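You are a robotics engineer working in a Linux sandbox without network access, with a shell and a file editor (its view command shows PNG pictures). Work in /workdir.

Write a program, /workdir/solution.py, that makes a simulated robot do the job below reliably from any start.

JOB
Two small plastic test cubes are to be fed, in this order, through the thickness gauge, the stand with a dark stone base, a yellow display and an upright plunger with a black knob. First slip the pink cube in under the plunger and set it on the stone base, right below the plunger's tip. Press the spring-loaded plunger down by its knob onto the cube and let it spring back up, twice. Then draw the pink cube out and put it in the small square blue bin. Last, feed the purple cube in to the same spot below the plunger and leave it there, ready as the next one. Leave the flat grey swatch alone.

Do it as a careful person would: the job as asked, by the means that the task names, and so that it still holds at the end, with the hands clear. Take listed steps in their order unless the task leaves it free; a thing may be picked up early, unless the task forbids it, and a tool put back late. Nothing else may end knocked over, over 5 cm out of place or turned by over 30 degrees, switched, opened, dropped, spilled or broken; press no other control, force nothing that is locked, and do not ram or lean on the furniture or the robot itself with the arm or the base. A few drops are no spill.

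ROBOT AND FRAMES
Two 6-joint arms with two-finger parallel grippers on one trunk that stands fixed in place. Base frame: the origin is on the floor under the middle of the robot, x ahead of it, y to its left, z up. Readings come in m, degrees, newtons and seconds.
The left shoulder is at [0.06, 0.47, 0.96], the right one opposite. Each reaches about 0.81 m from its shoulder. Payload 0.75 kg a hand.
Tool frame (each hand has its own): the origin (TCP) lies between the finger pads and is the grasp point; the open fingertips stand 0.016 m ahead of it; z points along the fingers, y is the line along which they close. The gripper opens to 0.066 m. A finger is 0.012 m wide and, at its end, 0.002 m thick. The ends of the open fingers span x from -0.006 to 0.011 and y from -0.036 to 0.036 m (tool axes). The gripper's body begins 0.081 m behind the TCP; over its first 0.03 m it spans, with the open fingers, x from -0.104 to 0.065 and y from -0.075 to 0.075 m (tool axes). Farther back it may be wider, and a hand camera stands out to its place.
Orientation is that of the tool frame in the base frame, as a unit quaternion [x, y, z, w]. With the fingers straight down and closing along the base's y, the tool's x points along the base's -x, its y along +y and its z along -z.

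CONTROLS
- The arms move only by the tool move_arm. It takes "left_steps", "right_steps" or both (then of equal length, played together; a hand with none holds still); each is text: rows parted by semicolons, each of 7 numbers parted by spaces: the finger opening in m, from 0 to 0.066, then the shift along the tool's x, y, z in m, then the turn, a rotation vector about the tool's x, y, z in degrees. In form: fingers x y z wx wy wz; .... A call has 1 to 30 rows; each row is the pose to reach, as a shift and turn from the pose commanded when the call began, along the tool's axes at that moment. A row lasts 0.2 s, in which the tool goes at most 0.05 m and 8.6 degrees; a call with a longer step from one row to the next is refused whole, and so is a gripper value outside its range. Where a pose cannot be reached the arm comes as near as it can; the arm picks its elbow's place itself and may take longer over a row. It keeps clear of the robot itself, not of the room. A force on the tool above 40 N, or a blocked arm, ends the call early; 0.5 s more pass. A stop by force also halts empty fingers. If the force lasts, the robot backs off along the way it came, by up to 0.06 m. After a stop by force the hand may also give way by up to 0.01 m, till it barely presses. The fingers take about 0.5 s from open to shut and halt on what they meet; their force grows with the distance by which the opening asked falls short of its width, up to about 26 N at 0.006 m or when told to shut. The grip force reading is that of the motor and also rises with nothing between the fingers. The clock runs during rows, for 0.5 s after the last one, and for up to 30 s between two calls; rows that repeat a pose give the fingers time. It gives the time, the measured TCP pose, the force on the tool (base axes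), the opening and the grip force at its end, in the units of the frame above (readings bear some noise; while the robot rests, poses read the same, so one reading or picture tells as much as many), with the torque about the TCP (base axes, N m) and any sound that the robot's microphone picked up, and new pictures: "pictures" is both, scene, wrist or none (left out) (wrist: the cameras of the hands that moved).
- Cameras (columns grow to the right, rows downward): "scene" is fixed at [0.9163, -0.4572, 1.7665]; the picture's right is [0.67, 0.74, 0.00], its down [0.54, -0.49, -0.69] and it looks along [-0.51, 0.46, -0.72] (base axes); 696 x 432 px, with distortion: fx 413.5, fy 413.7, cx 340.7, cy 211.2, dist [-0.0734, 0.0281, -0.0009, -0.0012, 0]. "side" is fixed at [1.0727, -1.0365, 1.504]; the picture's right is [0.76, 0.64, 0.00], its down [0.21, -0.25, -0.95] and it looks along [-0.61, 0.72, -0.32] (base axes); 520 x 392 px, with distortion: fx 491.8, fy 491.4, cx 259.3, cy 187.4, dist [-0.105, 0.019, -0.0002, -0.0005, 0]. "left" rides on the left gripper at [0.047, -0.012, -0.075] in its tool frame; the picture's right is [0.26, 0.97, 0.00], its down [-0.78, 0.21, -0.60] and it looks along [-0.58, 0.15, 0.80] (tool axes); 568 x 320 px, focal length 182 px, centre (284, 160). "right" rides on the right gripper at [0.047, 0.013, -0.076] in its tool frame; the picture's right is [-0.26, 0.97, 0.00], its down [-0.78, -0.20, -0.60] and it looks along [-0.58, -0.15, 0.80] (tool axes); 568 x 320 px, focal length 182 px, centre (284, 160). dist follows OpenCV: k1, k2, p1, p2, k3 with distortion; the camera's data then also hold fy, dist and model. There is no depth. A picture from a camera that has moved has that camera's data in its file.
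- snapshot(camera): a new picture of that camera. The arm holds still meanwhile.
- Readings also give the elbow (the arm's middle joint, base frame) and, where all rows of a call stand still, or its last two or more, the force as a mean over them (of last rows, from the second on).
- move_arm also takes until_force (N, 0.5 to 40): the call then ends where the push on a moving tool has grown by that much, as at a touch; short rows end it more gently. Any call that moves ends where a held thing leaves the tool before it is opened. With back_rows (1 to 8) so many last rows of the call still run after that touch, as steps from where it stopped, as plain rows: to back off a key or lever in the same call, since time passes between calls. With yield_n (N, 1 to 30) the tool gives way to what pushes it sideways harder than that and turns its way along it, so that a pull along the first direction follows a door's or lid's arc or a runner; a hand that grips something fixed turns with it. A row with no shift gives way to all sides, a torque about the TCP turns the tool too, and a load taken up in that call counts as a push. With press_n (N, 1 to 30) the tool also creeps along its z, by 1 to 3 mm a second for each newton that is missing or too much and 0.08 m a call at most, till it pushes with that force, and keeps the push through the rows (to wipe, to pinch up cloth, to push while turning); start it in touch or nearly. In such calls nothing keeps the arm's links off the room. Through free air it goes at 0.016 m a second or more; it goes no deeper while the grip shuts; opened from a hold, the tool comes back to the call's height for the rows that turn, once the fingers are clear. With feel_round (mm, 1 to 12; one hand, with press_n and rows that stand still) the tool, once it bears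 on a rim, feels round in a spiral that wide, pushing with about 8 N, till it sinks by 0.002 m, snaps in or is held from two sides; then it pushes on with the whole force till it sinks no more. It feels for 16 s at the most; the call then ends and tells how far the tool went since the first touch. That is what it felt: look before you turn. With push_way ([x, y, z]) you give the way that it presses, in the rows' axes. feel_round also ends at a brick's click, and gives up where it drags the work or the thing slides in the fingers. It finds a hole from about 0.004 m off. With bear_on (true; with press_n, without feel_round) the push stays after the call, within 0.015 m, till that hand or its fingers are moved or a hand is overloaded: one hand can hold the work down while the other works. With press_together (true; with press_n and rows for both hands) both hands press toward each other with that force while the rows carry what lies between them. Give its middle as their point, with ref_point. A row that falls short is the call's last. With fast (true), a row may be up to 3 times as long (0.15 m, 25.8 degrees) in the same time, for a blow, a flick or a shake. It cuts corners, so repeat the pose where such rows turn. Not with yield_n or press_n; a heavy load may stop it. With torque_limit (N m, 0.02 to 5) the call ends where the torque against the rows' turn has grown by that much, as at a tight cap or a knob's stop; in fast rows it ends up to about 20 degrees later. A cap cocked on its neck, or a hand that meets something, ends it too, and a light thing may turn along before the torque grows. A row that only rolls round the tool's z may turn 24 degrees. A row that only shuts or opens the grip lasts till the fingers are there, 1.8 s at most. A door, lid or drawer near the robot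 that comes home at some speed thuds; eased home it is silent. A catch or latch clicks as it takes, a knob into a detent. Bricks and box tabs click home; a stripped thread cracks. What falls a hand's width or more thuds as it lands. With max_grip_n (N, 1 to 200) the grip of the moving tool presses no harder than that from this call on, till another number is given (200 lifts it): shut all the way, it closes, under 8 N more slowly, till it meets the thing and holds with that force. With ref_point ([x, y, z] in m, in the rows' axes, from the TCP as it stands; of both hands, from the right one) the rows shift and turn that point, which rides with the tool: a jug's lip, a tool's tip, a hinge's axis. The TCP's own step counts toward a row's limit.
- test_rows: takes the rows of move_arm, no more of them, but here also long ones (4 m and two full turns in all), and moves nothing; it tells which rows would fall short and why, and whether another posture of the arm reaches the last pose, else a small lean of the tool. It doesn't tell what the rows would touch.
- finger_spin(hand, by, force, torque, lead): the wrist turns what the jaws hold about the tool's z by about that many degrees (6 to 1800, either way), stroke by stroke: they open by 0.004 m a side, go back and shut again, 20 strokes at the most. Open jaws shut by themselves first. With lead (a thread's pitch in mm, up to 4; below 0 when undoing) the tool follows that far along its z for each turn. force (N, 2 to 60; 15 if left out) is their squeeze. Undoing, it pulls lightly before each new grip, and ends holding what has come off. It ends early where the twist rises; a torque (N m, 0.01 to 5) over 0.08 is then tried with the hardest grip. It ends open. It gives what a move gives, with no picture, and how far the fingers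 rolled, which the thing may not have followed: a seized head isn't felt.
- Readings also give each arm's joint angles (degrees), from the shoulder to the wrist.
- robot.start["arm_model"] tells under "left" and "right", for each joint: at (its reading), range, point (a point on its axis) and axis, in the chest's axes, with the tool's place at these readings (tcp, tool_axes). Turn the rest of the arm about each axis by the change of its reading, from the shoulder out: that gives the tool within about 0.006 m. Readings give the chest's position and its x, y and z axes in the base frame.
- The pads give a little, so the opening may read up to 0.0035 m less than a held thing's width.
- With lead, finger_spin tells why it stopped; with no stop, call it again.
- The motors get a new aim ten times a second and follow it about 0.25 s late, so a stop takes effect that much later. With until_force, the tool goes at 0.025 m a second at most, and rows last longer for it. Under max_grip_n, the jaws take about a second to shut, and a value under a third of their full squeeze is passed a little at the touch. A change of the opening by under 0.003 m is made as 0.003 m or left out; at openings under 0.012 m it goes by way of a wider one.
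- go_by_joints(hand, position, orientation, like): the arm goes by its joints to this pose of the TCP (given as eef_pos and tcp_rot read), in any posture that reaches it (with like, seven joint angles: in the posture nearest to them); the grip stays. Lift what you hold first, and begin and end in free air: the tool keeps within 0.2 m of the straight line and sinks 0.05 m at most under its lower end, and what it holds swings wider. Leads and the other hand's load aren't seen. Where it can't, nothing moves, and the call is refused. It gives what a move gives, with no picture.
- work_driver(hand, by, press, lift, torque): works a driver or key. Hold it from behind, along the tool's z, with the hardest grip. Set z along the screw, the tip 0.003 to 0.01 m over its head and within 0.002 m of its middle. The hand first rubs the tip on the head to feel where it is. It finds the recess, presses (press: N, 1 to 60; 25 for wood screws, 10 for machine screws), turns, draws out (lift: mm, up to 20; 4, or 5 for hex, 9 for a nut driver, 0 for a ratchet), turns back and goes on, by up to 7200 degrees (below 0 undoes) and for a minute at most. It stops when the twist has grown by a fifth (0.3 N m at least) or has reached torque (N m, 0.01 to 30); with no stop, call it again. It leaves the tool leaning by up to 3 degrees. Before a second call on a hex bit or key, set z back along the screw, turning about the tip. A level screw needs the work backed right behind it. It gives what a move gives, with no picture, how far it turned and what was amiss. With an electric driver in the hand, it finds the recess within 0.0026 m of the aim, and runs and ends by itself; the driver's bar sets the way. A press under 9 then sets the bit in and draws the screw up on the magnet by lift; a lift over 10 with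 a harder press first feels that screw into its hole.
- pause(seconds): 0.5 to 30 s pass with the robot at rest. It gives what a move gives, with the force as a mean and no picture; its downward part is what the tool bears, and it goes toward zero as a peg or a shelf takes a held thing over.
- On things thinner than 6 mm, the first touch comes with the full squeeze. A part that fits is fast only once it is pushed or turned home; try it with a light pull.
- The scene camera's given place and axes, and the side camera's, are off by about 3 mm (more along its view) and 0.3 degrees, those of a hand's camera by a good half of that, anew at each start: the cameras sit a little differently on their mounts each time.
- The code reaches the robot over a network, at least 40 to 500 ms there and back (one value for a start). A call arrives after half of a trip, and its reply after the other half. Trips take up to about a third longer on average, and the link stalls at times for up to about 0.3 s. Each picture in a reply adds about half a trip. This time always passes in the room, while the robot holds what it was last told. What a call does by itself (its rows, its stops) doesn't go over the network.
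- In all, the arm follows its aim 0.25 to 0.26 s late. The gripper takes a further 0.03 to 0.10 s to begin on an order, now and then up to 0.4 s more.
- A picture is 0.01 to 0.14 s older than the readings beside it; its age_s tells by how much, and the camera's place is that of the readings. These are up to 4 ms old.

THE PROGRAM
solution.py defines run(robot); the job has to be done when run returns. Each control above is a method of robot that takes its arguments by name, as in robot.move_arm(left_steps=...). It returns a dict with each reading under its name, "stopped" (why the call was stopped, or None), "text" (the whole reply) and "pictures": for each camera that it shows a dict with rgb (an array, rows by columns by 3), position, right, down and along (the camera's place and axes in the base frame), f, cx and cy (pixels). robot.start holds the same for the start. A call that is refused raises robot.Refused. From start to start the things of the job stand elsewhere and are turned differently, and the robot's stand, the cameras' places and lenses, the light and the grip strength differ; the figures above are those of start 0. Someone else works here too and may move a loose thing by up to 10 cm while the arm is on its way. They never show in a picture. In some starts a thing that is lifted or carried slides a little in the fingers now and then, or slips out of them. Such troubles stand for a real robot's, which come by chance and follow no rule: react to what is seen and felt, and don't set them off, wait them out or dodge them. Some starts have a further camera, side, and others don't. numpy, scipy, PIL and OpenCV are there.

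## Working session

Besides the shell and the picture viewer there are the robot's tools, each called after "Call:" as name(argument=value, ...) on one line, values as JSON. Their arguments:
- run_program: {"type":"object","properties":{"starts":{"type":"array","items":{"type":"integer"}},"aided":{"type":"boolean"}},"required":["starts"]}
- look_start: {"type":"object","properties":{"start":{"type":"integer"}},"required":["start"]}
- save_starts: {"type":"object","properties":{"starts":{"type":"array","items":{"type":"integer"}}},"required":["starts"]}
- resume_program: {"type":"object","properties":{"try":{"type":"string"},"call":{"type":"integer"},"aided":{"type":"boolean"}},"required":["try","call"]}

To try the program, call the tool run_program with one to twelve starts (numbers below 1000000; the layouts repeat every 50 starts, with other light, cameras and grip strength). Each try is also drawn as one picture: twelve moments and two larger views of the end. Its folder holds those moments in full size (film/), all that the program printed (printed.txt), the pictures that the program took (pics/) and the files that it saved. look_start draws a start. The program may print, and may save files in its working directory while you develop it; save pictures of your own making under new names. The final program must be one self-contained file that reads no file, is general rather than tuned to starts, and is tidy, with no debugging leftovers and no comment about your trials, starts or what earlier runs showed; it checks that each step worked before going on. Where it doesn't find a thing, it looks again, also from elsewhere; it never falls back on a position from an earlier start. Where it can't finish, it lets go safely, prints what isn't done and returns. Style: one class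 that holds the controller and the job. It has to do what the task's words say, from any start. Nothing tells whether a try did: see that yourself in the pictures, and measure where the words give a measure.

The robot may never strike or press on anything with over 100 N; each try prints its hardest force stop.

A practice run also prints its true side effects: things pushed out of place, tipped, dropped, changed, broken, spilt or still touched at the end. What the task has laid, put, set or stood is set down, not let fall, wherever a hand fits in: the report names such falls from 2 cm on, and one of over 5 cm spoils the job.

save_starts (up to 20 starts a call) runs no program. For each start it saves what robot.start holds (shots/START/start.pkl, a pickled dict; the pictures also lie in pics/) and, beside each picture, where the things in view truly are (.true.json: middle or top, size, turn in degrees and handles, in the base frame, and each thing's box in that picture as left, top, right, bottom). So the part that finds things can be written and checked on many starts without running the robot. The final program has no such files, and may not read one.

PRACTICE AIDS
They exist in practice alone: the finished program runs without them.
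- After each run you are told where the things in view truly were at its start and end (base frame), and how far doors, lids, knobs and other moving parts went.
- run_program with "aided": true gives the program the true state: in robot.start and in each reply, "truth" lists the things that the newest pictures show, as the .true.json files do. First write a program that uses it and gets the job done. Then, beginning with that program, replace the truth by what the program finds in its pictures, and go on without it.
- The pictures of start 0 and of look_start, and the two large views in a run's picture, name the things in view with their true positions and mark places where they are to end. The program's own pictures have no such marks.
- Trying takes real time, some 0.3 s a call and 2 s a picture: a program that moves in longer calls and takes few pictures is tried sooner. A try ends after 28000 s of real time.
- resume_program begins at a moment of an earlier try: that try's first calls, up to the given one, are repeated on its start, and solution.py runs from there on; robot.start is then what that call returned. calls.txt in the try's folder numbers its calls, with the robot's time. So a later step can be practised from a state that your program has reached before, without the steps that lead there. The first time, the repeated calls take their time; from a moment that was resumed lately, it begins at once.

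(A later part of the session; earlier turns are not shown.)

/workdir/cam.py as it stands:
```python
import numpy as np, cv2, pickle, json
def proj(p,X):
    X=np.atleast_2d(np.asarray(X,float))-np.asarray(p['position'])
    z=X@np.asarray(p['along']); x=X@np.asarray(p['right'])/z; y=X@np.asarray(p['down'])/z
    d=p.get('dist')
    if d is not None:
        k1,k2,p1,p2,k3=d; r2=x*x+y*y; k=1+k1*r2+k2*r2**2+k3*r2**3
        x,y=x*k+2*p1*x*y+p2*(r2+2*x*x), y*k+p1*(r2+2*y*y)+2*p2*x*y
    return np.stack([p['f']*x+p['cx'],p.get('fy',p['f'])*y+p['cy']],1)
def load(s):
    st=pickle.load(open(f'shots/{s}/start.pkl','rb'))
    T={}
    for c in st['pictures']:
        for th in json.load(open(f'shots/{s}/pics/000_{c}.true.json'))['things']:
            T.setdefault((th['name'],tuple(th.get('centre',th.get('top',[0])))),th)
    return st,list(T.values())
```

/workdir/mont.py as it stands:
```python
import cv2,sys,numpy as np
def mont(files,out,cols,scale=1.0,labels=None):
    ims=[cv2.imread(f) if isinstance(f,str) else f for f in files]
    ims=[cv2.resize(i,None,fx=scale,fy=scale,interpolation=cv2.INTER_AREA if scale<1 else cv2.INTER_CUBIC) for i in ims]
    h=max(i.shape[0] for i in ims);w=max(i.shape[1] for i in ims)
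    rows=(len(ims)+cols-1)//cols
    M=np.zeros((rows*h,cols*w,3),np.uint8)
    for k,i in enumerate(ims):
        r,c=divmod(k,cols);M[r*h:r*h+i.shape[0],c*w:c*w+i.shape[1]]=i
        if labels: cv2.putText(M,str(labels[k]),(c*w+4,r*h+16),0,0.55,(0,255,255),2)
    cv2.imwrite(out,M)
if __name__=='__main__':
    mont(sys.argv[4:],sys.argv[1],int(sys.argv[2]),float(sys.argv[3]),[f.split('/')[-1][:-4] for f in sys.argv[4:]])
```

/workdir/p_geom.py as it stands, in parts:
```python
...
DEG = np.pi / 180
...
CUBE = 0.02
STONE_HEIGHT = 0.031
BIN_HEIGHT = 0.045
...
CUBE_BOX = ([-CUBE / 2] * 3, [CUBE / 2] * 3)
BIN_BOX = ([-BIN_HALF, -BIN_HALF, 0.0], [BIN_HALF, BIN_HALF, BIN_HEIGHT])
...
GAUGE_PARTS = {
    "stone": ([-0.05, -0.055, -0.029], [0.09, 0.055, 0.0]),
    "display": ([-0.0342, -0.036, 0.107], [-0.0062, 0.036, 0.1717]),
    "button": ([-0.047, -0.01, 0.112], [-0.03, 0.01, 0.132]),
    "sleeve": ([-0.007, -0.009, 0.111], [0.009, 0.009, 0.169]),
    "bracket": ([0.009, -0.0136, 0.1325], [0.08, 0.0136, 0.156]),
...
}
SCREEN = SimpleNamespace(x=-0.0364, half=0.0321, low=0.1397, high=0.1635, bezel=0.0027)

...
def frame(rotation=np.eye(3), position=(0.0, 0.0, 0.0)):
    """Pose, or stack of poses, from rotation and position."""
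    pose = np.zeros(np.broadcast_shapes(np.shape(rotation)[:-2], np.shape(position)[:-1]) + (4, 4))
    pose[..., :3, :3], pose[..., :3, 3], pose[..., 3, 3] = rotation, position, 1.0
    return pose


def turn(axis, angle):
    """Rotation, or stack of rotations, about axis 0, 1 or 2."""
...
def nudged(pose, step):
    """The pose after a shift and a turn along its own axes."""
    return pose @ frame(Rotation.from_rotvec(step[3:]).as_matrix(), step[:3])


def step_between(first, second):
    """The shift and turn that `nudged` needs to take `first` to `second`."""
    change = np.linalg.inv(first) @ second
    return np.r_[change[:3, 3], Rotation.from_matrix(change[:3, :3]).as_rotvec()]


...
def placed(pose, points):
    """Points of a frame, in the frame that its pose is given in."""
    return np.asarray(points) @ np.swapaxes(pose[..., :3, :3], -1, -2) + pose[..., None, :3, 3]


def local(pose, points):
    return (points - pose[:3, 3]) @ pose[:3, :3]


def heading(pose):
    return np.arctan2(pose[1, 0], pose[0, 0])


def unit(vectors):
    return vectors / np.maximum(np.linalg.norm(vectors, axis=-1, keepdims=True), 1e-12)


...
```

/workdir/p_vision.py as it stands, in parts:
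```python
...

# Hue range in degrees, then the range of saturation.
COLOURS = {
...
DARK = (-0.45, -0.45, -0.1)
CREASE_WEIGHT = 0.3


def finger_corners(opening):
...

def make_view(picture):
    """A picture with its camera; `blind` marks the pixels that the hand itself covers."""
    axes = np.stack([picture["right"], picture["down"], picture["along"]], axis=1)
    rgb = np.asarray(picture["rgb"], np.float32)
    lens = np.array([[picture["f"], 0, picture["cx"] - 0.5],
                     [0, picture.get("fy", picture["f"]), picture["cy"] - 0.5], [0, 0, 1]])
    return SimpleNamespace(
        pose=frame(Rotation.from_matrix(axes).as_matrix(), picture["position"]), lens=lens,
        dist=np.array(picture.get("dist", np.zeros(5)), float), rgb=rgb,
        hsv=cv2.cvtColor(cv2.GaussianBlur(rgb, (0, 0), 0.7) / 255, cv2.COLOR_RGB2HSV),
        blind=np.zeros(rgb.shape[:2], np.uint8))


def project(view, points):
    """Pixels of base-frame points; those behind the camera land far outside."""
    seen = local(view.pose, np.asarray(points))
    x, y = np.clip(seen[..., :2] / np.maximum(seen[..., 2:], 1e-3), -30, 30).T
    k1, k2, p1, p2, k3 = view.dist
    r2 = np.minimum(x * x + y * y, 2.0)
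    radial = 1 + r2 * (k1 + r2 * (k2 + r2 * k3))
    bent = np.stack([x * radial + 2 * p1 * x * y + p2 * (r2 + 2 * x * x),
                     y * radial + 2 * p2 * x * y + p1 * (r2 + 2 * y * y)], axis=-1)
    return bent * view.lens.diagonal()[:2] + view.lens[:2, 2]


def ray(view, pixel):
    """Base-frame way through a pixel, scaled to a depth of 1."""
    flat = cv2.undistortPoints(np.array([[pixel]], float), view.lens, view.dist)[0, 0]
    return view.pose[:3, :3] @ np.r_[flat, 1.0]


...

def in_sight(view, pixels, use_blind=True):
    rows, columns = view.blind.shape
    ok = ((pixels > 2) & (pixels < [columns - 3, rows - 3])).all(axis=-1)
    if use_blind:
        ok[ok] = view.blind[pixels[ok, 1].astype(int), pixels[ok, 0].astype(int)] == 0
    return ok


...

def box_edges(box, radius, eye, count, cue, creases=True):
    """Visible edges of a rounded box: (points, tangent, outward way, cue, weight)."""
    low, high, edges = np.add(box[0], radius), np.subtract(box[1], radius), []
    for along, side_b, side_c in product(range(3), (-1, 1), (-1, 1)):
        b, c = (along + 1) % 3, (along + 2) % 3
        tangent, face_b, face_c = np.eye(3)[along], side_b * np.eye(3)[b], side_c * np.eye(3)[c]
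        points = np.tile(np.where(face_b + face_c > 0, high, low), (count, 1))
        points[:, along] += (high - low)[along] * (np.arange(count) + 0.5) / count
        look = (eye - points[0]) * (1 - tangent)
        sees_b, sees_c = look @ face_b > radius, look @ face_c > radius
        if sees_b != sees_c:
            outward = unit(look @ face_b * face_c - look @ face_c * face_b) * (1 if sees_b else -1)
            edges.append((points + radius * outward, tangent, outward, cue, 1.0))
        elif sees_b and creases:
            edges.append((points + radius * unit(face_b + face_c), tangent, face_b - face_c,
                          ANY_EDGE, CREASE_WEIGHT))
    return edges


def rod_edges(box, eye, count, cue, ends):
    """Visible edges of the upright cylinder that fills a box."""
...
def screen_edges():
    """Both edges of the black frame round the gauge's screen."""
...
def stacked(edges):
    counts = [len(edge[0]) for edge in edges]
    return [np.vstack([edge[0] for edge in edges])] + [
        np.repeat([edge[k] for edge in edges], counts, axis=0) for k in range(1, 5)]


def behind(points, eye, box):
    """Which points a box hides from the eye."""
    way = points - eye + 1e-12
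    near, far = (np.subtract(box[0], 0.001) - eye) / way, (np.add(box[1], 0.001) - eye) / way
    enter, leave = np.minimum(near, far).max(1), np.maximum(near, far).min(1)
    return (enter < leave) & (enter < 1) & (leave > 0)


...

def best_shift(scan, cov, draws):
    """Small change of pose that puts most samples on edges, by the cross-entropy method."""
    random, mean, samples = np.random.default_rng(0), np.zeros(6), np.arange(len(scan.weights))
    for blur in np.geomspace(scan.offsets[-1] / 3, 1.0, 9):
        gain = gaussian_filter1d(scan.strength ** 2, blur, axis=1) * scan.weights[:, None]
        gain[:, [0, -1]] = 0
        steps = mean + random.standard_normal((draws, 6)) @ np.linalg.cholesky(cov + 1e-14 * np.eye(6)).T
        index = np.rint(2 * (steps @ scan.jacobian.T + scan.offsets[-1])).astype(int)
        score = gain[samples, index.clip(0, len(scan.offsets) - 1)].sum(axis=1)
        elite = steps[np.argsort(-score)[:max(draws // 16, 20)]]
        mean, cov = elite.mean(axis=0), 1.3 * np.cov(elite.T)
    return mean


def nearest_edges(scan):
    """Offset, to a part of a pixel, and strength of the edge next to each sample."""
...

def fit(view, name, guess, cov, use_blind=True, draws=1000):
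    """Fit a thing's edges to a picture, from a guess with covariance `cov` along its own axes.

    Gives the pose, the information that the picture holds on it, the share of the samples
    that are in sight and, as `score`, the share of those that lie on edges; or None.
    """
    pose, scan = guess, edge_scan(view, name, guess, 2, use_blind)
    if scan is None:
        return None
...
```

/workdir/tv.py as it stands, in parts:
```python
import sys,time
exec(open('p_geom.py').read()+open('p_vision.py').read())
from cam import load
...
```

```bash
cd /workdir && mkdir -p old && cp p_*.py old/ && python3 - <<'E'
s=open('p_vision.py').read()
a=s.index('# Hue range in degrees'); b=s.index('CREASE_WEIGHT = 0.3')
s=s[:a]+'''# Colours, as polygons in the plane (log of red over green, log of blue over green).
COLOURS = {
    "pink": ((0.15, 0.03), (0.22, 0.17), (0.4, 0.27), (0.95, 0.27), (0.95, -0.2), (0.55, -0.16)),
    "purple": ((0.02, 0.13), (0.02, 1.3), (1.2, 1.3), (1.2, 0.3), (0.33, 0.3), (0.12, 0.16)),
    "bin": ((-0.33, 0.17), (-0.05, 0.48), (-0.26, 2.0), (-2.9, 2.0), (-2.9, 0.45)),
    "gauge": ((0.14, -0.457), (-0.05, -0.6), (-0.1, -2.9), (0.324, -2.9), (0.27, -1.3)),
}
# Mixes of red, green and blue that fall off when going outward across an edge.
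ANY_EDGE = (0.0, 0.0, 0.0)
YELLOW = (0.21, 0.49, -0.7)
BLUE = (-0.7, 0.0, 0.7)
LIGHT = (0.33, 0.33, 0.33)
DARK = (-0.45, -0.45, -0.1)
CUBE_CUES = {"pink": (0.75, -1.3, 0.55), "purple": (0.35, -1.25, 0.9)}
'''+s[b:]
a=s.index('def make_view'); b=s.index('def project')
s=s[:a]+'''def colour_masks(rgb):
    """For each thing, the pixels that have its colour."""
    logs = np.log(cv2.GaussianBlur(rgb, (0, 0), 0.7) + 2)
    x, y = np.moveaxis(np.rint(100 * (logs[..., ::2] - logs[..., 1:2] + 3)).clip(0, 499).astype(int), 2, 0)
    masks = {}
    for name, polygon in COLOURS.items():
        table = cv2.fillPoly(np.zeros((500, 500), np.uint8), [np.int32(100 * np.add(polygon, 3))], 1)
        masks[name] = table[y, x] * (logs.max(axis=2) > np.log(24))
    return masks


def make_view(picture, slack=(0.004, 0.3 * DEG)):
    """A picture with its camera, whose place and direction are in doubt by `slack`.

    `blind` marks the pixels that the hand covers; `solids` are the things that may hide others.
    """
    axes = np.stack([picture["right"], picture["down"], picture["along"]], axis=1)
    rgb = np.asarray(picture["rgb"], np.float32)
    lens = np.array([[picture["f"], 0, picture["cx"] - 0.5],
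                     [0, picture.get("fy", picture["f"]), picture["cy"] - 0.5], [0, 0, 1]])
    return SimpleNamespace(
        pose=frame(Rotation.from_matrix(axes).as_matrix(), picture["position"]), lens=lens,
        dist=np.array(picture.get("dist", np.zeros(5)), float), slack=slack, rgb=rgb,
        masks=colour_masks(rgb), blind=np.zeros(rgb.shape[:2], np.uint8), solids={})


'''+s[b:]
a=s.index('def in_sight'); b=s.index('def box_edges')
s=s[:a]+'''def in_sight(view, pixels):
    rows, columns = view.blind.shape
    ok = ((pixels > 2) & (pixels < [columns - 3, rows - 3])).all(axis=-1)
    ok[ok] = view.blind[pixels[ok, 1].astype(int), pixels[ok, 0].astype(int)] == 0
    return ok


def blobs(view, name):
    """Middle and area of the patches of a thing's colour, the largest first."""
    mask = cv2.morphologyEx(view.masks[name] & ~view.blind, cv2.MORPH_OPEN, np.ones((3, 3), np.uint8))
    mask = cv2.morphologyEx(mask, cv2.MORPH_CLOSE, np.ones((3, 3), np.uint8))
    found = []
    for contour in cv2.findContours(mask, cv2.RETR_EXTERNAL, cv2.CHAIN_APPROX_NONE)[0]:
        hull = cv2.moments(cv2.convexHull(contour))
        if hull["m00"] >= 8 and cv2.contourArea(contour) > 0.3 * hull["m00"]:
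            middle = np.array([hull["m10"], hull["m01"]]) / hull["m00"]
            found.append((middle, hull["m00"] + len(contour) / 2))
    return sorted(found, key=lambda blob: -blob[1])


'''+s[b:]
a=s.index('def behind'); b=s.index('def best_shift')
s=s[:a]+'''def behind(points, eye, box, grow):
    """Which points a box, grown by a margin, hides from the eye."""
    way = points - eye + 1e-12
    near, far = (np.subtract(box[0], grow) - eye) / way, (np.add(box[1], grow) - eye) / way
    enter, leave = np.minimum(near, far).max(1), np.maximum(near, far).min(1)
    return (enter < leave) & (enter < 1) & (leave > 0)


def outline(name, eye):
    """Edge samples of a thing as seen from `eye`, all in the thing's frame."""
    if name == "bin":
        return stacked(box_edges(BIN_BOX, 0.002, eye, 8, BLUE, creases=False))
    if name in CUBE_CUES:
        return stacked(box_edges(CUBE_BOX, 0.0006, eye, 6, CUBE_CUES[name]))
    knob = rod_edges(GAUGE_PARTS["knob"], eye, 3, DARK, (-1, 1))
    if name == "knob":
        return stacked(knob)
    parts = {
        "stone": box_edges(GAUGE_PARTS["stone"], 0.002, eye, 8, DARK),
        "display": box_edges(GAUGE_PARTS["display"], 0.0085, eye, 6, YELLOW, creases=False),
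        "bracket": box_edges(GAUGE_PARTS["bracket"], 0.0005, eye, 2, DARK, creases=False),
        "column": rod_edges(GAUGE_PARTS["column"], eye, 10, ANY_EDGE, (1,)),
        "plunger": rod_edges(GAUGE_PARTS["plunger"], eye, 12, ANY_EDGE, ()),
        "knob": knob,
    }
    if unit(eye - [SCREEN.x, 0.0, SCREEN.low])[0] < -0.35:
        parts["display"] += screen_edges()
    owner = np.concatenate([[part] * len(edge[0]) for part in parts for edge in parts[part]])
    samples = stacked(sum(parts.values(), []))
    hidden = np.any([behind(samples[0], eye, box, 0.001) & (owner != part)
                     for part, box in GAUGE_PARTS.items()], axis=0)
    return [field[~hidden] for field in samples]


def edge_scan(view, name, pose, reach):
    """Edge strength along each visible sample's normal, and how the samples move with the pose."""
    eye = view.pose[:3, 3]
    points, tangents, outward, cues, weights = outline(name, local(pose, eye))
    places = placed(pose, points)
    pixels = project(view, places)
    ok = in_sight(view, pixels)
    for other, place in view.solids.items():
        if other != name:
            for box in SOLIDS[other]:
                ok &= ~behind(local(place, places), local(place, eye), box, -0.002)
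    if ok.sum() < 10:
        return None

    def motion(way):
        return (project(view, placed(pose, points + 1e-5 * way)) - pixels) / 1e-5

    along = unit(motion(tangents))
    normals = along[:, ::-1] * [-1, 1]
    normals *= np.sign((motion(outward) * normals).sum(1))[:, None]
    slopes = np.stack([(motion(axis) * normals).sum(1) for axis in np.eye(3)], axis=1)
    offsets = np.arange(-reach - 0.5, reach + 0.6, 0.5)
    lines = pixels[ok, None] + offsets[:, None] * normals[ok, None]
    colours = sum(cv2.remap(view.rgb, (lines + k * along[ok, None]).astype(np.float32), None,
                            cv2.INTER_CUBIC, borderMode=cv2.BORDER_REPLICATE) for k in (-1, 0, 1)) / 3
    fall = colours[:, :-2] - colours[:, 2:]
    strength = np.where(cues[ok].any(axis=1)[:, None], np.einsum("nsc,nc->ns", fall, cues[ok]).clip(0),
                        np.sqrt((fall ** 2).mean(axis=2)))
    return SimpleNamespace(offsets=offsets[1:-1], strength=strength / (strength + 12),
                           jacobian=np.c_[slopes, np.cross(points, slopes)][ok], weights=weights[ok],
                           share=ok.mean(), inside=(0.7 * pixels + 0.3 * pixels.mean(axis=0))[ok])


def colour_fill(view, name, scan):
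    """Share of the points just inside an outline that have the thing's colour."""
    x, y = np.rint(scan.inside[in_sight(view, scan.inside)]).astype(int).T
    return view.masks[name][y, x].mean() if name != "gauge" and name in view.masks and len(x) else 1.0


'''+s[b:]
a=s.index('def fit(')
s=s[:a]+'''def fit(view, name, guess, cov, draws=1000):
    """Fit a thing's edges to a picture, from a guess with covariance `cov` along its own axes.

    Gives the pose, the information that the picture holds on it and the change from the guess
    that the picture alone asks for. `share` tells how much of the outline is in sight, `score`
    how much of that lies on edges and `fill` how well the colour agrees. None if out of sight.
    """
    pose, scan = guess, edge_scan(view, name, guess, 2)
    if scan is None:
        return None
    spread = np.sqrt(np.einsum("ni,ij,nj->n", scan.jacobian, cov, scan.jacobian).mean())
    for scale in (1.0, 0.35, 0.12):
        if scale * spread > 0.5:
            scan = edge_scan(view, name, pose, int(np.clip(2.5 * scale * spread, 3, 36)))
            if scan is None:
                return None
            pose = nudged(pose, best_shift(scan, cov * scale ** 2, draws))
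    prior = np.linalg.inv(cov)
    for _ in range(3):
        scan = edge_scan(view, name, pose, 3)
        if scan is None:
            return None
        offsets, strength = nearest_edges(scan)
        rim = scan.weights > CREASE_WEIGHT  # blur widens or narrows the whole outline a little
        gone, step, swell = step_between(guess, pose), np.zeros(6), 0.0
        for softness in (1.0, 0.6, 0.4, 0.4):
            misses = offsets - scan.jacobian @ step - swell * rim
            weights = scan.weights * (strength / 0.4) ** 2 / (1 + (misses / softness) ** 2)
            pull = weights * rim / (weights @ rim + EDGE_SWELL ** -2)
            weighted = scan.jacobian.T * weights - np.outer(scan.jacobian.T @ (weights * rim), pull)
            information = weighted @ scan.jacobian
            step = np.linalg.solve(information + prior, weighted @ offsets - prior @ gone)
            swell = pull @ (offsets - scan.jacobian @ step)
        pose = nudged(pose, step)
    on_edge = (np.abs(misses) < 0.9) & (strength > 0.22)
    change = np.linalg.solve(information + 1e-3 * np.eye(6), (information + prior) @ step_between(guess, pose))
    return SimpleNamespace(pose=pose, information=information, change=change, share=scan.share,
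                           score=np.average(on_edge, weights=scan.weights ** 2), fill=colour_fill(view, name, scan),
                           merit=np.average(weights / scan.weights, weights=scan.weights))


def convincing(found, share, score):
    return bool(found) and found.share > share and found.score > score and found.fill > 0.55


def search(view, name, floor, near, radius):
    """Find a thing that stands at the height `floor`, within `radius` of the point `near`."""
    size, rise, period = {"gauge": (0.058, 0.14 + STONE_HEIGHT, 360),
                          "bin": (0.09, BIN_HEIGHT / 2, 90)}.get(name, (0.0245, CUBE / 2, 90))
    middle = {"gauge": [-0.02, 0.0, 0.14], "bin": [0.0, 0.0, rise]}.get(name, [0.0, 0.0, 0.0])
    eye, slack, best, tried = view.pose[:3, 3], view.slack, None, 0
    for pixel, area in blobs(view, name):
        way = ray(view, pixel)
        by_size = view.lens[0, 0] * size * np.sqrt(np.linalg.norm(way) / area)
        doubt = np.hypot(slack[0], slack[1] * by_size) + 0.1 * size
        weights = np.array([(way[2] / doubt) ** 2, (0.2 * by_size) ** -2])
        depth = weights @ [(floor + rise - eye[2]) / way[2], by_size] / weights.sum()
        centre = eye + depth * way
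        if (not 0.68 < by_size / max(depth, 1e-6) < 1.9 or abs(centre[2] - floor - rise) > 3 * doubt
                or np.linalg.norm((centre - near)[:2]) > radius or tried == 3):
            continue
        tried += 1
        for yaw in np.arange(0, period, 15) * DEG:
            rotation = turn(2, yaw)
            away = rotation.T @ way / np.sqrt(weights.sum())
            cov = np.diag([(0.12 * size) ** 2] * 3 + [(slack[1] + 0.6 * DEG) ** 2] * 2 + [(8 * DEG) ** 2])
            cov[:3, :3] += np.outer(away, away)
            guess = frame(rotation, centre - rotation @ middle)
            guess, cov = settled_on(guess, cov, floor + rise - middle[2], np.hypot(slack[0], slack[1] * depth))
            found = fit(view, name, guess, cov, draws=320)
            if (convincing(found, 0.4 if name == "gauge" else 0.55, 0.55)
                    and (not best or found.merit > best.merit)):
                best = found
    return best


def settled_on(guess, cov, height, doubt):
    """An upright guess and its covariance, given that its origin lies at a known height."""
    gain = cov[:, 2] / (cov[2, 2] + doubt ** 2)
    return nudged(guess, gain * (height - guess[2, 3])), cov - np.outer(gain, cov[2])


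'''
s=s.replace("CREASE_WEIGHT = 0.3\n","CREASE_WEIGHT = 0.3\nEDGE_SWELL = 0.5\n")
open('p_vision.py','w').write(s)
g=open('p_geom.py').read()
g=g.replace('SCREEN = SimpleNamespace','''SOLIDS = {"gauge": [GAUGE_PARTS[part] for part in ("stone", "display", "column")],
          "bin": [BIN_BOX], "pink": [CUBE_BOX], "purple": [CUBE_BOX]}
SCREEN = SimpleNamespace''')
open('p_geom.py','w').write(g)
E
cat p_geom.py p_vision.py p_arm.py > vis.py; cat tv.py; cat > tv2.py <<'E'
import pickle,glob,sys,numpy as np,time
import vis as S
from types import SimpleNamespace
TR={'006_start0':dict(pink=(.366,-.019,83),purple=(.376,-.111,23))}
def view_of(e):
    rgb=e['rgb'].astype('f4')
    return SimpleNamespace(pose=e['pose'],lens=e['lens'],dist=e['dist'],rgb=rgb,masks=S.colour_masks(rgb),blind=e['blind'].copy(),solids={},slack=(.001,.2*S.DEG))
if __name__=='__main__':
  for f in sorted(glob.glob('runs/00[6-9]*/log.pkl')):
    L=pickle.load(open(f,'rb')); print(f); last=None
    for e in L:
        if e['cam'] not in S.HANDS or (last is not None and np.abs(e['pose']-last).max()<.01): continue
        last=e['pose']
        v=view_of(e); g=e['things']['gauge']; v.solids={'gauge':g}; o=''
        for n in ('pink','purple'):
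            if e['held'] and e['held'][0]==n:
                v2=view_of(e); v2.blind[:]=0
                cov=np.diag(np.array([0.003, 0.002, 0.003, 2 * S.DEG, 7 * S.DEG, 2 * S.DEG]) ** 2)
                r=S.fit(v2,n,e['held'][1],cov); h=np.linalg.inv(e['tool'])@r.pose
                o+=f" H{n[:2]} {np.round(h[:3,3]*1000,1)} p{np.degrees(np.arctan2(h[0,0],h[2,0])):.0f} s{r.score:.2f} f{r.fill:.2f}"
                continue
            for fl,rad in ((S.BENCH,.45),(g[2,3],.07)):
                r=S.search(v,n,fl,g[:3,3],rad)
                if r:
                    d=S.unit(v.pose[:3,3]-r.pose[:3,3]); p=S.local(g,r.pose[:3,3])
                    o+=f" {n[:2]} {np.round(p*1000,1)}/{np.degrees(S.heading(r.pose))%90:.0f} el{np.degrees(np.arcsin(d[2])):.0f} s{r.score:.2f} f{r.fill:.2f}"
        if o: print(f"  {e['t']:.0f}",o)
E
python3 tv2.py > w/o.txt; head -75 w/o.txt
```

```text
import sys,time
exec(open('p_geom.py').read()+open('p_vision.py').read())
from cam import load
np.set_printoptions(suppress=True,linewidth=200,precision=1)
E={}
for s in range(int(sys.argv[1]),int(sys.argv[2])):
    st,T=load(s)
    A=[t for t in T if 'anvil' in t['name']][0]
    C=[t for t in T if 'calibration cube' in t['name'] and t['centre'][2]<.9 and t['centre'][0]<.6][:2];B=[t for t in T if 'printed tray' in t['name']][0]
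    tr=dict(gauge=(A['top'],A['yaw']+90,360),pink=(C[0]['centre'],C[0]['yaw'],90),purple=(C[1]['centre'],C[1]['yaw'],90),bin=(B['centre'],B['yaw'],90))
    for c in('scene','side'):
        v=make_view(st['pictures'][c])
        for n,(p,y,per) in tr.items():
            t=time.time();f=search(v,n,BENCH,np.array([.45,0,0]),.55,(.004,.3*DEG));t=time.time()-t
            if f is None: print(s,c,n,'none',project(v,[p])[0]);continue
            e=np.r_[(f.pose[:2,3]-p[:2])*1000,(heading(f.pose)/DEG-y+per/2)%per-per/2,f.score*100,t*10]
            E.setdefault((c,n),[]).append(e)
            if np.abs(e[:2]).max()>25 or (abs(e[2])>6 and n in('gauge','bin')): print(s,c,n,e)
for k,v in E.items(): print(k,len(v),'med',np.median(v,0),'absmed',np.median(np.abs(v),0)[:3],'p90',np.percentile(np.abs(v),90,axis=0)[:3],'minscore',np.min(v,0)[3].round())
runs/006_start0/log.pkl
  17  pi [-148.   -13.7  -16.6]/83 el25 s1.00 f1.00 pu [-137.9 -105.4  -17. ]/24 el20 s1.00 f1.00
  18  pi [-147.6  -14.1  -16.6]/84 el25 s1.00 f1.00 pu [-137.4 -106.   -17. ]/24 el20 s1.00 f1.00
  22  pi [-147.4  -14.1  -16.8]/84 el20 s1.00 f1.00 pu [-137.2 -106.6  -17.1]/24 el14 s1.00 f1.00
  29  Hpi [ 4.6 -0.2  8. ] p-40 s1.00 f1.00 pu [-137.7 -105.9  -16.9]/24 el18 s1.00 f1.00
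  31  Hpi [4.4 0.1 8.1] p-39 s0.89 f1.00
  34  Hpi [ 5.  -0.1  8.1] p-39 s0.78 f1.00
  36  Hpi [4.8 0.2 8.3] p-40 s0.81 f1.00
  49  pi [ 0.4  0.1 10.4]/1 el30 s1.00 f1.00
  100  pi [ 0.7  0.3 10.3]/90 el30 s1.00 f1.00
  107  pi [-3.9 -1.6 10.9]/79 el1 s0.99 f1.00
  109  pi [-5.8 -0.8 11.1]/65 el1 s0.99 f1.00
  111  pi [-1.7 -0.2 11. ]/1 el2 s1.00 f1.00
  125  pi [-2.2 -3.1 10.6]/0 el2 s1.00 f1.00
  130  pi [ 1.  -2.1 10.5]/79 el2 s1.00 f1.00
  132  pi [-0.1 -0.2 10.5]/89 el1 s1.00 f1.00
  134  pi [ 0.3  0.7 10.5]/88 el3 s1.00 f1.00
  137  pi [-0.   1.2 10.4]/88 el-2 s1.00 f1.00
  143  Hpi [ 5.6 -0.7  7. ] p-22 s1.00 f1.00
  150  Hpi [7.  0.  5.3] p-22 s0.78 f1.00
  169  pi [  93.  -201.1  -23.7]/14 el52 s1.00 f0.62
  176  pu [-136.6 -106.2  -16.5]/23 el27 s1.00 f1.00
  178  pu [-136.9 -106.8  -16.4]/23 el20 s1.00 f1.00
  183  Hpu [5.5 0.6 8.7] p-39 s0.95 f1.00
  186  Hpu [5.4 0.3 8.3] p-38 s0.95 f1.00
  189  Hpu [5.  0.7 9.3] p-38 s0.76 f1.00
  191  Hpu [4.8 0.3 9.5] p-38 s0.78 f1.00
  207  pu [ 0.2 -1.8 10.1]/88 el29 s0.99 f1.00
runs/007_start1/log.pkl
  14  pu [-132.3  -21.9  -17.7]/69 el53 s1.00 f1.00
  19  pi [-196.   -44.1  -16.1]/12 el29 s1.00 f1.00 pu [-130.6  -21.9  -17.8]/66 el23 s0.97 f1.00
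  22  pi [-195.6  -44.3  -15.9]/11 el20 s0.97 f1.00
  27  Hpi [ 4.2 -0.9 10.3] p-40 s0.99 f1.00 pu [-131.1  -21.8  -17.6]/67 el19 s1.00 f1.00
  29  Hpi [ 5.  -1.3 10.8] p-39 s0.93 f1.00 pu [-132.2  -22.3  -17.1]/69 el21 s1.00 f1.00
  32  Hpi [ 4.9 -0.7 11.2] p-39 s0.91 f0.94
  34  Hpi [ 5.5 -0.4 11.1] p-40 s0.67 f1.00
  48  pi [ 0.3  1.4 10.3]/30 el29 s0.99 f1.00
  94  pi [ 0.2  1.4 10.4]/30 el29 s1.00 f1.00
runs/007_start12/log.pkl
  15  pu [-158.2  -69.4  -16.6]/25 el45 s1.00 f1.00
  20  pi [-191.6  -47.2  -15.2]/79 el26 s0.92 f1.00 pu [-157.9  -69.9  -16.6]/22 el22 s0.86 f0.93
  23  pi [-191.5  -47.3  -15.1]/81 el20 s0.89 f0.93 pu [-157.4  -70.6  -16.4]/24 el15 s0.78 f0.84
  29  pi [-191.9  -47.6  -15. ]/80 el35 s1.00 f1.00 pu [-158.   -69.8  -16.5]/26 el27 s0.64 f0.72
  32  pi [-190.7  -48.   -14.9]/80 el24 s0.97 f1.00 pu [-157.2  -70.5  -16.4]/23 el20 s0.84 f0.89
  35  pi [-190.8  -47.7  -14.6]/79 el25 s0.94 f1.00 pu [-157.1  -70.5  -16.4]/25 el20 s0.84 f0.87
  38  pi [-190.6  -49.   -15. ]/79 el16 s0.81 f0.96 pu [-156.5  -71.8  -16.5]/26 el13 s0.73 f0.81
  44  pi [-191.7  -48.4  -14.7]/80 el34 s1.00 f1.00 pu [-158.   -70.   -16.3]/25 el26 s0.73 f0.76
  48  pi [-190.3  -48.6  -14.7]/80 el25 s0.95 f1.00 pu [-156.9  -70.8  -16.3]/26 el21 s0.84 f0.91
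  51  pi [-191.7  -48.6  -14.7]/80 el32 s1.00 f1.00 pu [-157.5  -70.2  -16.4]/25 el25 s0.78 f0.79
  55  pi [-190.3  -48.8  -14.8]/79 el24 s0.97 f1.00 pu [-157.   -70.8  -16.3]/25 el20 s0.84 f0.91
  58  pi [-191.6  -48.5  -14.7]/81 el32 s1.00 f1.00 pu [-157.5  -70.5  -16.4]/25 el25 s0.56 f0.69
  62  pi [-190.3  -48.6  -14.7]/79 el25 s1.00 f1.00 pu [-157.1  -70.5  -16.2]/23 el20 s0.84 f0.89
  65  pi [-190.3  -48.8  -14.5]/79 el16 s0.94 f1.00 pu [-156.2  -72.1  -16.3]/24 el12 s0.73 f0.80
  71  pi [-191.8  -48.5  -14.6]/81 el34 s1.00 f1.00 pu [-158.6  -69.9  -16. ]/24 el26 s0.65 f0.70
  74  pi [-190.3  -48.8  -14.8]/80 el25 s1.00 f1.00 pu [-157.   -70.7  -16.2]/24 el21 s0.84 f0.89
  77  pi [-190.2  -49.4  -14.6]/80 el17 s0.92 f1.00 pu [-156.4  -71.9  -16.2]/24 el13 s0.74 f0.81
  83  pi [-191.8  -48.5  -14.6]/80 el34 s1.00 f1.00 pu [-159.   -69.7  -15.8]/25 el26 s0.65 f0.70
  86  pi [-190.   -48.8  -14.9]/80 el24 s0.94 f1.00 pu [-156.9  -70.6  -16.3]/25 el20 s0.84 f0.89
  89  pi [-190.1  -48.9  -15. ]/80 el25 s0.97 f1.00 pu [-157.1  -70.4  -16.2]/25 el21 s0.86 f0.89
runs/007_start2/log.pkl
  22  pi [-112.9   59.7  -17.1]/24 el25 s1.00 f1.00 pu [-161.6  -36.5  -16.3]/30 el22 s1.00 f1.00
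  25  pi [-113.3   59.6  -17.1]/24 el20 s1.00 f1.00 pu [-161.7  -37.7  -16.4]/30 el15 s0.97 f1.00
  32  Hpi [ 5.4 -0.   9.2] p-40 s0.89 f1.00 pu [-162.2  -36.5  -16.2]/32 el20 s0.99 f1.00
  36  Hpi [5.6 0.1 9.7] p-39 s0.95 f1.00
  40  Hpi [ 5.6  0.1 10.3] p-39 s0.95 f0.91
  43  Hpi [ 5.6  0.1 10.8] p-39 s0.81 f1.00
  65  pi [-1.3  0.2 10.3]/36 el29 s0.99 f1.00
  72  pi [-9.9  1.8 11.8]/30 el4 s1.00 f1.00
  76  pi [-7.9  1.4 10.6]/29 el-2 s0.79 f1.00
  86  Hpi [ 6.3  0.  11.2] p-21 s0.97 f1.00
runs/007_start3/log.pkl
  6  pu [-143.6  -50.2  -18.7]/74 el41 s0.94 f1.00
  13  pi [-165.9  -14.5  -16.2]/56 el34 s1.00 f1.00 pu [-143.3  -47.3  -16.9]/71 el32 s0.97 f1.00
  20  pi [-167.1  -14.8  -15.8]/56 el25 s1.00 f1.00 pu [-142.5  -48.6  -17. ]/71 el21 s0.78 f0.74
  23  pi [-166.8  -14.8  -16. ]/57 el19 s0.97 f1.00 pu [-142.1  -47.1  -17. ]/57 el15 s0.68 f0.70
```

```bash
cd /workdir && tail -n +76 w/o.txt; sed -i 's/,\.55,(\.004,\.3\*DEG))/,.55)/' tv.py && (python3 tv.py 0 30 > w/o1.txt & python3 tv.py 30 60 > w/o2.txt; wait; cat w/o1.txt w/o2.txt)
```

```text
  32  Hpi [8.7 0.4 9.7] p-40 s0.84 f1.00
runs/007_start4/log.pkl
  16  pu [-117.8  -97.1  -17.7]/81 el43 s0.92 f1.00
  21  pi [-130.5  -12.9  -17.3]/70 el25 s1.00 f1.00 pu [-117.2  -98.3  -17.6]/80 el17 s0.81 f0.65
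  24  pi [-130.5  -13.   -17.2]/70 el25 s1.00 f1.00 pu [-117.4  -99.4  -17.6]/78 el16 s0.92 f0.78
  27  pi [-130.4  -13.3  -17.2]/70 el26 s1.00 f1.00 pu [-117.5  -99.3  -17.6]/77 el17 s0.92 f0.70
  30  pi [-130.3  -13.3  -17.3]/72 el26 s0.95 f1.00 pu [-117.2  -99.6  -17.7]/78 el17 s0.95 f0.74
  33  pi [-130.5  -13.1  -17.2]/71 el25 s1.00 f0.98 pu [-117.4  -99.6  -17.7]/78 el16 s0.92 f0.69
  36  pi [-130.3  -13.1  -17.3]/71 el26 s1.00 f1.00 pu [-117.3  -99.7  -17.7]/78 el17 s0.95 f0.69
runs/007_start7/log.pkl
  7  pu [-120.7  -51.2  -18.3]/51 el46 s1.00 f0.81
  11  pi [-86.4  59.  -18.5]/35 el53 s1.00 f1.00
  17  pu [-120.7  -50.5  -17.8]/52 el34 s1.00 f0.94
  26  pi [-86.9  59.  -18.1]/35 el21 s1.00 f1.00 pu [-175.2    2.5  -15.8]/48 el40 s1.00 f0.94
  31  pi [-86.6  58.6 -18.4]/36 el33 s0.99 f1.00
  36  pi [-86.3  59.  -18.4]/36 el28 s1.00 f1.00
  42  Hpi [5.5 0.1 9.3] p-51 s0.78 f1.00
  46  Hpi [6.7 0.4 9.8] p-50 s0.83 f0.96
  50  Hpi [ 6.1 -0.1 10.1] p-50 s0.84 f0.80
  53  Hpi [ 5.8 -0.4 10.3] p-50 s0.86 f1.00
  74  pi [ 0.9 -2.1 10.3]/9 el29 s1.00 f1.00
  140  pi [ 0.8 -2.2 10.3]/10 el29 s1.00 f1.00
('scene', 'gauge') 30 med [ 0.8  0.1 -0.2 92.2  9. ] absmed [4.2 4.6 0.3] p90 [8.7 9.5 0.5] minscore 85.0
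('scene', 'pink') 30 med [  0.6  -0.4  -0.3 100.    0.9] absmed [3.8 3.  1.4] p90 [6.3 7.7 3.3] minscore 95.0
('scene', 'purple') 30 med [ 0.1 -0.3  0.3 99.5  0.7] absmed [3.6 3.7 1.8] p90 [6.4 8.1 3.4] minscore 86.0
('scene', 'bin') 30 med [  1.2   1.1   0.1 100.    1.2] absmed [3.3 4.7 0.3] p90 [9.  8.7 0.7] minscore 88.0
('side', 'gauge') 30 med [-2.2  4.6 -0.2 93.1  8.7] absmed [2.5 4.7 0.2] p90 [10.2  7.6  0.5] minscore 75.0
('side', 'pink') 30 med [-2.1  2.8  1.8 99.8  0.7] absmed [2.6 3.2 3.1] p90 [9.4 8.8 6.9] minscore 89.0
('side', 'purple') 30 med [-2.1  2.5  0.6 99.3  0.7] absmed [2.4 3.6 4.1] p90 [8.6 7.1 7. ] minscore 78.0
('side', 'bin') 30 med [ -2.5   4.7   0.5 100.    1.2] absmed [3.1 5.5 0.8] p90 [10.8  9.9  2. ] minscore 81.0
46 side purple none [298.6 261.3]
53 scene bin none [263.2 242.2]
('scene', 'gauge') 30 med [ 2.2  0.3 -0.1 92.4  9.2] absmed [3.8 2.  0.2] p90 [7.4 7.  0.3] minscore 83.0
('scene', 'pink') 30 med [  0.9  -1.2   0.5 100.    0.9] absmed [3.2 2.2 1.5] p90 [5.3 6.9 4.3] minscore 97.0
('scene', 'purple') 30 med [ 0.6 -1.1  0.3 99.5  0.8] absmed [3.5 2.6 1.6] p90 [5.6 6.3 5.7] minscore 70.0
('scene', 'bin') 29 med [  2.   -0.8   0.  100.    1.2] absmed [3.6 3.1 0.6] p90 [7.  7.3 1.1] minscore 56.0
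('side', 'gauge') 30 med [-1.6  5.2 -0.2 92.5  8.6] absmed [2.5 5.2 0.3] p90 [6.6 9.2 0.7] minscore 79.0
('side', 'pink') 30 med [-2.4  3.3  0.4 99.8  0.8] absmed [3.3 3.3 2.1] p90 [ 8.3 10.1  5.1] minscore 89.0
('side', 'purple') 29 med [-1.   2.1  0.1 99.5  0.7] absmed [2.5 3.3 3.7] p90 [7.2 8.7 7.2] minscore 81.0
('side', 'bin') 30 med [ -2.5   4.7  -0.1 100.    1.2] absmed [2.9 4.7 0.6] p90 [10.2 12.7  1.4] minscore 71.0
```

```bash
cd /workdir && cat > msk.py <<'E'
import pickle,cv2,numpy as np,vis as S
from tv2 import view_of
from cam import load
from mont import mont
ims=[]
def crop(v,px,r=40):
    x,y=np.rint(px).astype(int); x=np.clip(x,r,v.rgb.shape[1]-r); y=np.clip(y,r,v.rgb.shape[0]-r)
    a=v.rgb[y-r:y+r,x-r:x+r,::-1].astype('u1'); m=a//3
    for n,c in (('pink',(0,0,255)),('purple',(255,0,150)),('bin',(255,200,0))): m[v.masks[n][y-r:y+r,x-r:x+r]>0]=c
    ims.extend([a,m])
for r,t in (('4',21),('4',36),('12',77),('12',58),('7',7)):
    L=[e for e in pickle.load(open(f'runs/007_start{r}/log.pkl','rb')) if e['cam'] in S.HANDS]; e=L[int(np.argmin([abs(e['t']-t) for e in L]))]
    v=view_of(e); px=S.project(v,e['things']['purple'][None,:3,3])[0]; crop(v,px)
    x,y=np.rint(px).astype(int); c=v.rgb[y-4:y-1,x-1:x+2].mean((0,1)); print(r,t,c.round(),np.log((c[::2]+2)/(c[1]+2)).round(2))
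for s,c,px in ((46,'side',(298.6,261.3)),(53,'scene',(263.2,242.2))):
    v=S.make_view(load(s)[0]['pictures'][c]); crop(v,px); x,y=np.rint(px).astype(int); c=v.rgb[y-1:y+2,x-1:x+2].mean((0,1)); print(s,c.round(),np.log((c[::2]+2)/(c[1]+2)).round(2))
mont(ims,'w/a.png',6,3)
E
python3 msk.py
```

```text
4 21 [63. 36. 62.] [0.53 0.5 ]
4 36 [67. 38. 64.] [0.53 0.5 ]
12 77 [62. 30. 54.] [0.68 0.55]
12 58 [67. 32. 64.] [0.7  0.65]
7 7 [58. 50. 43.] [ 0.14 -0.14]
46 [77. 49. 85.] [0.44 0.54]
53 [ 48.  74. 130.] [-0.42  0.55]
```

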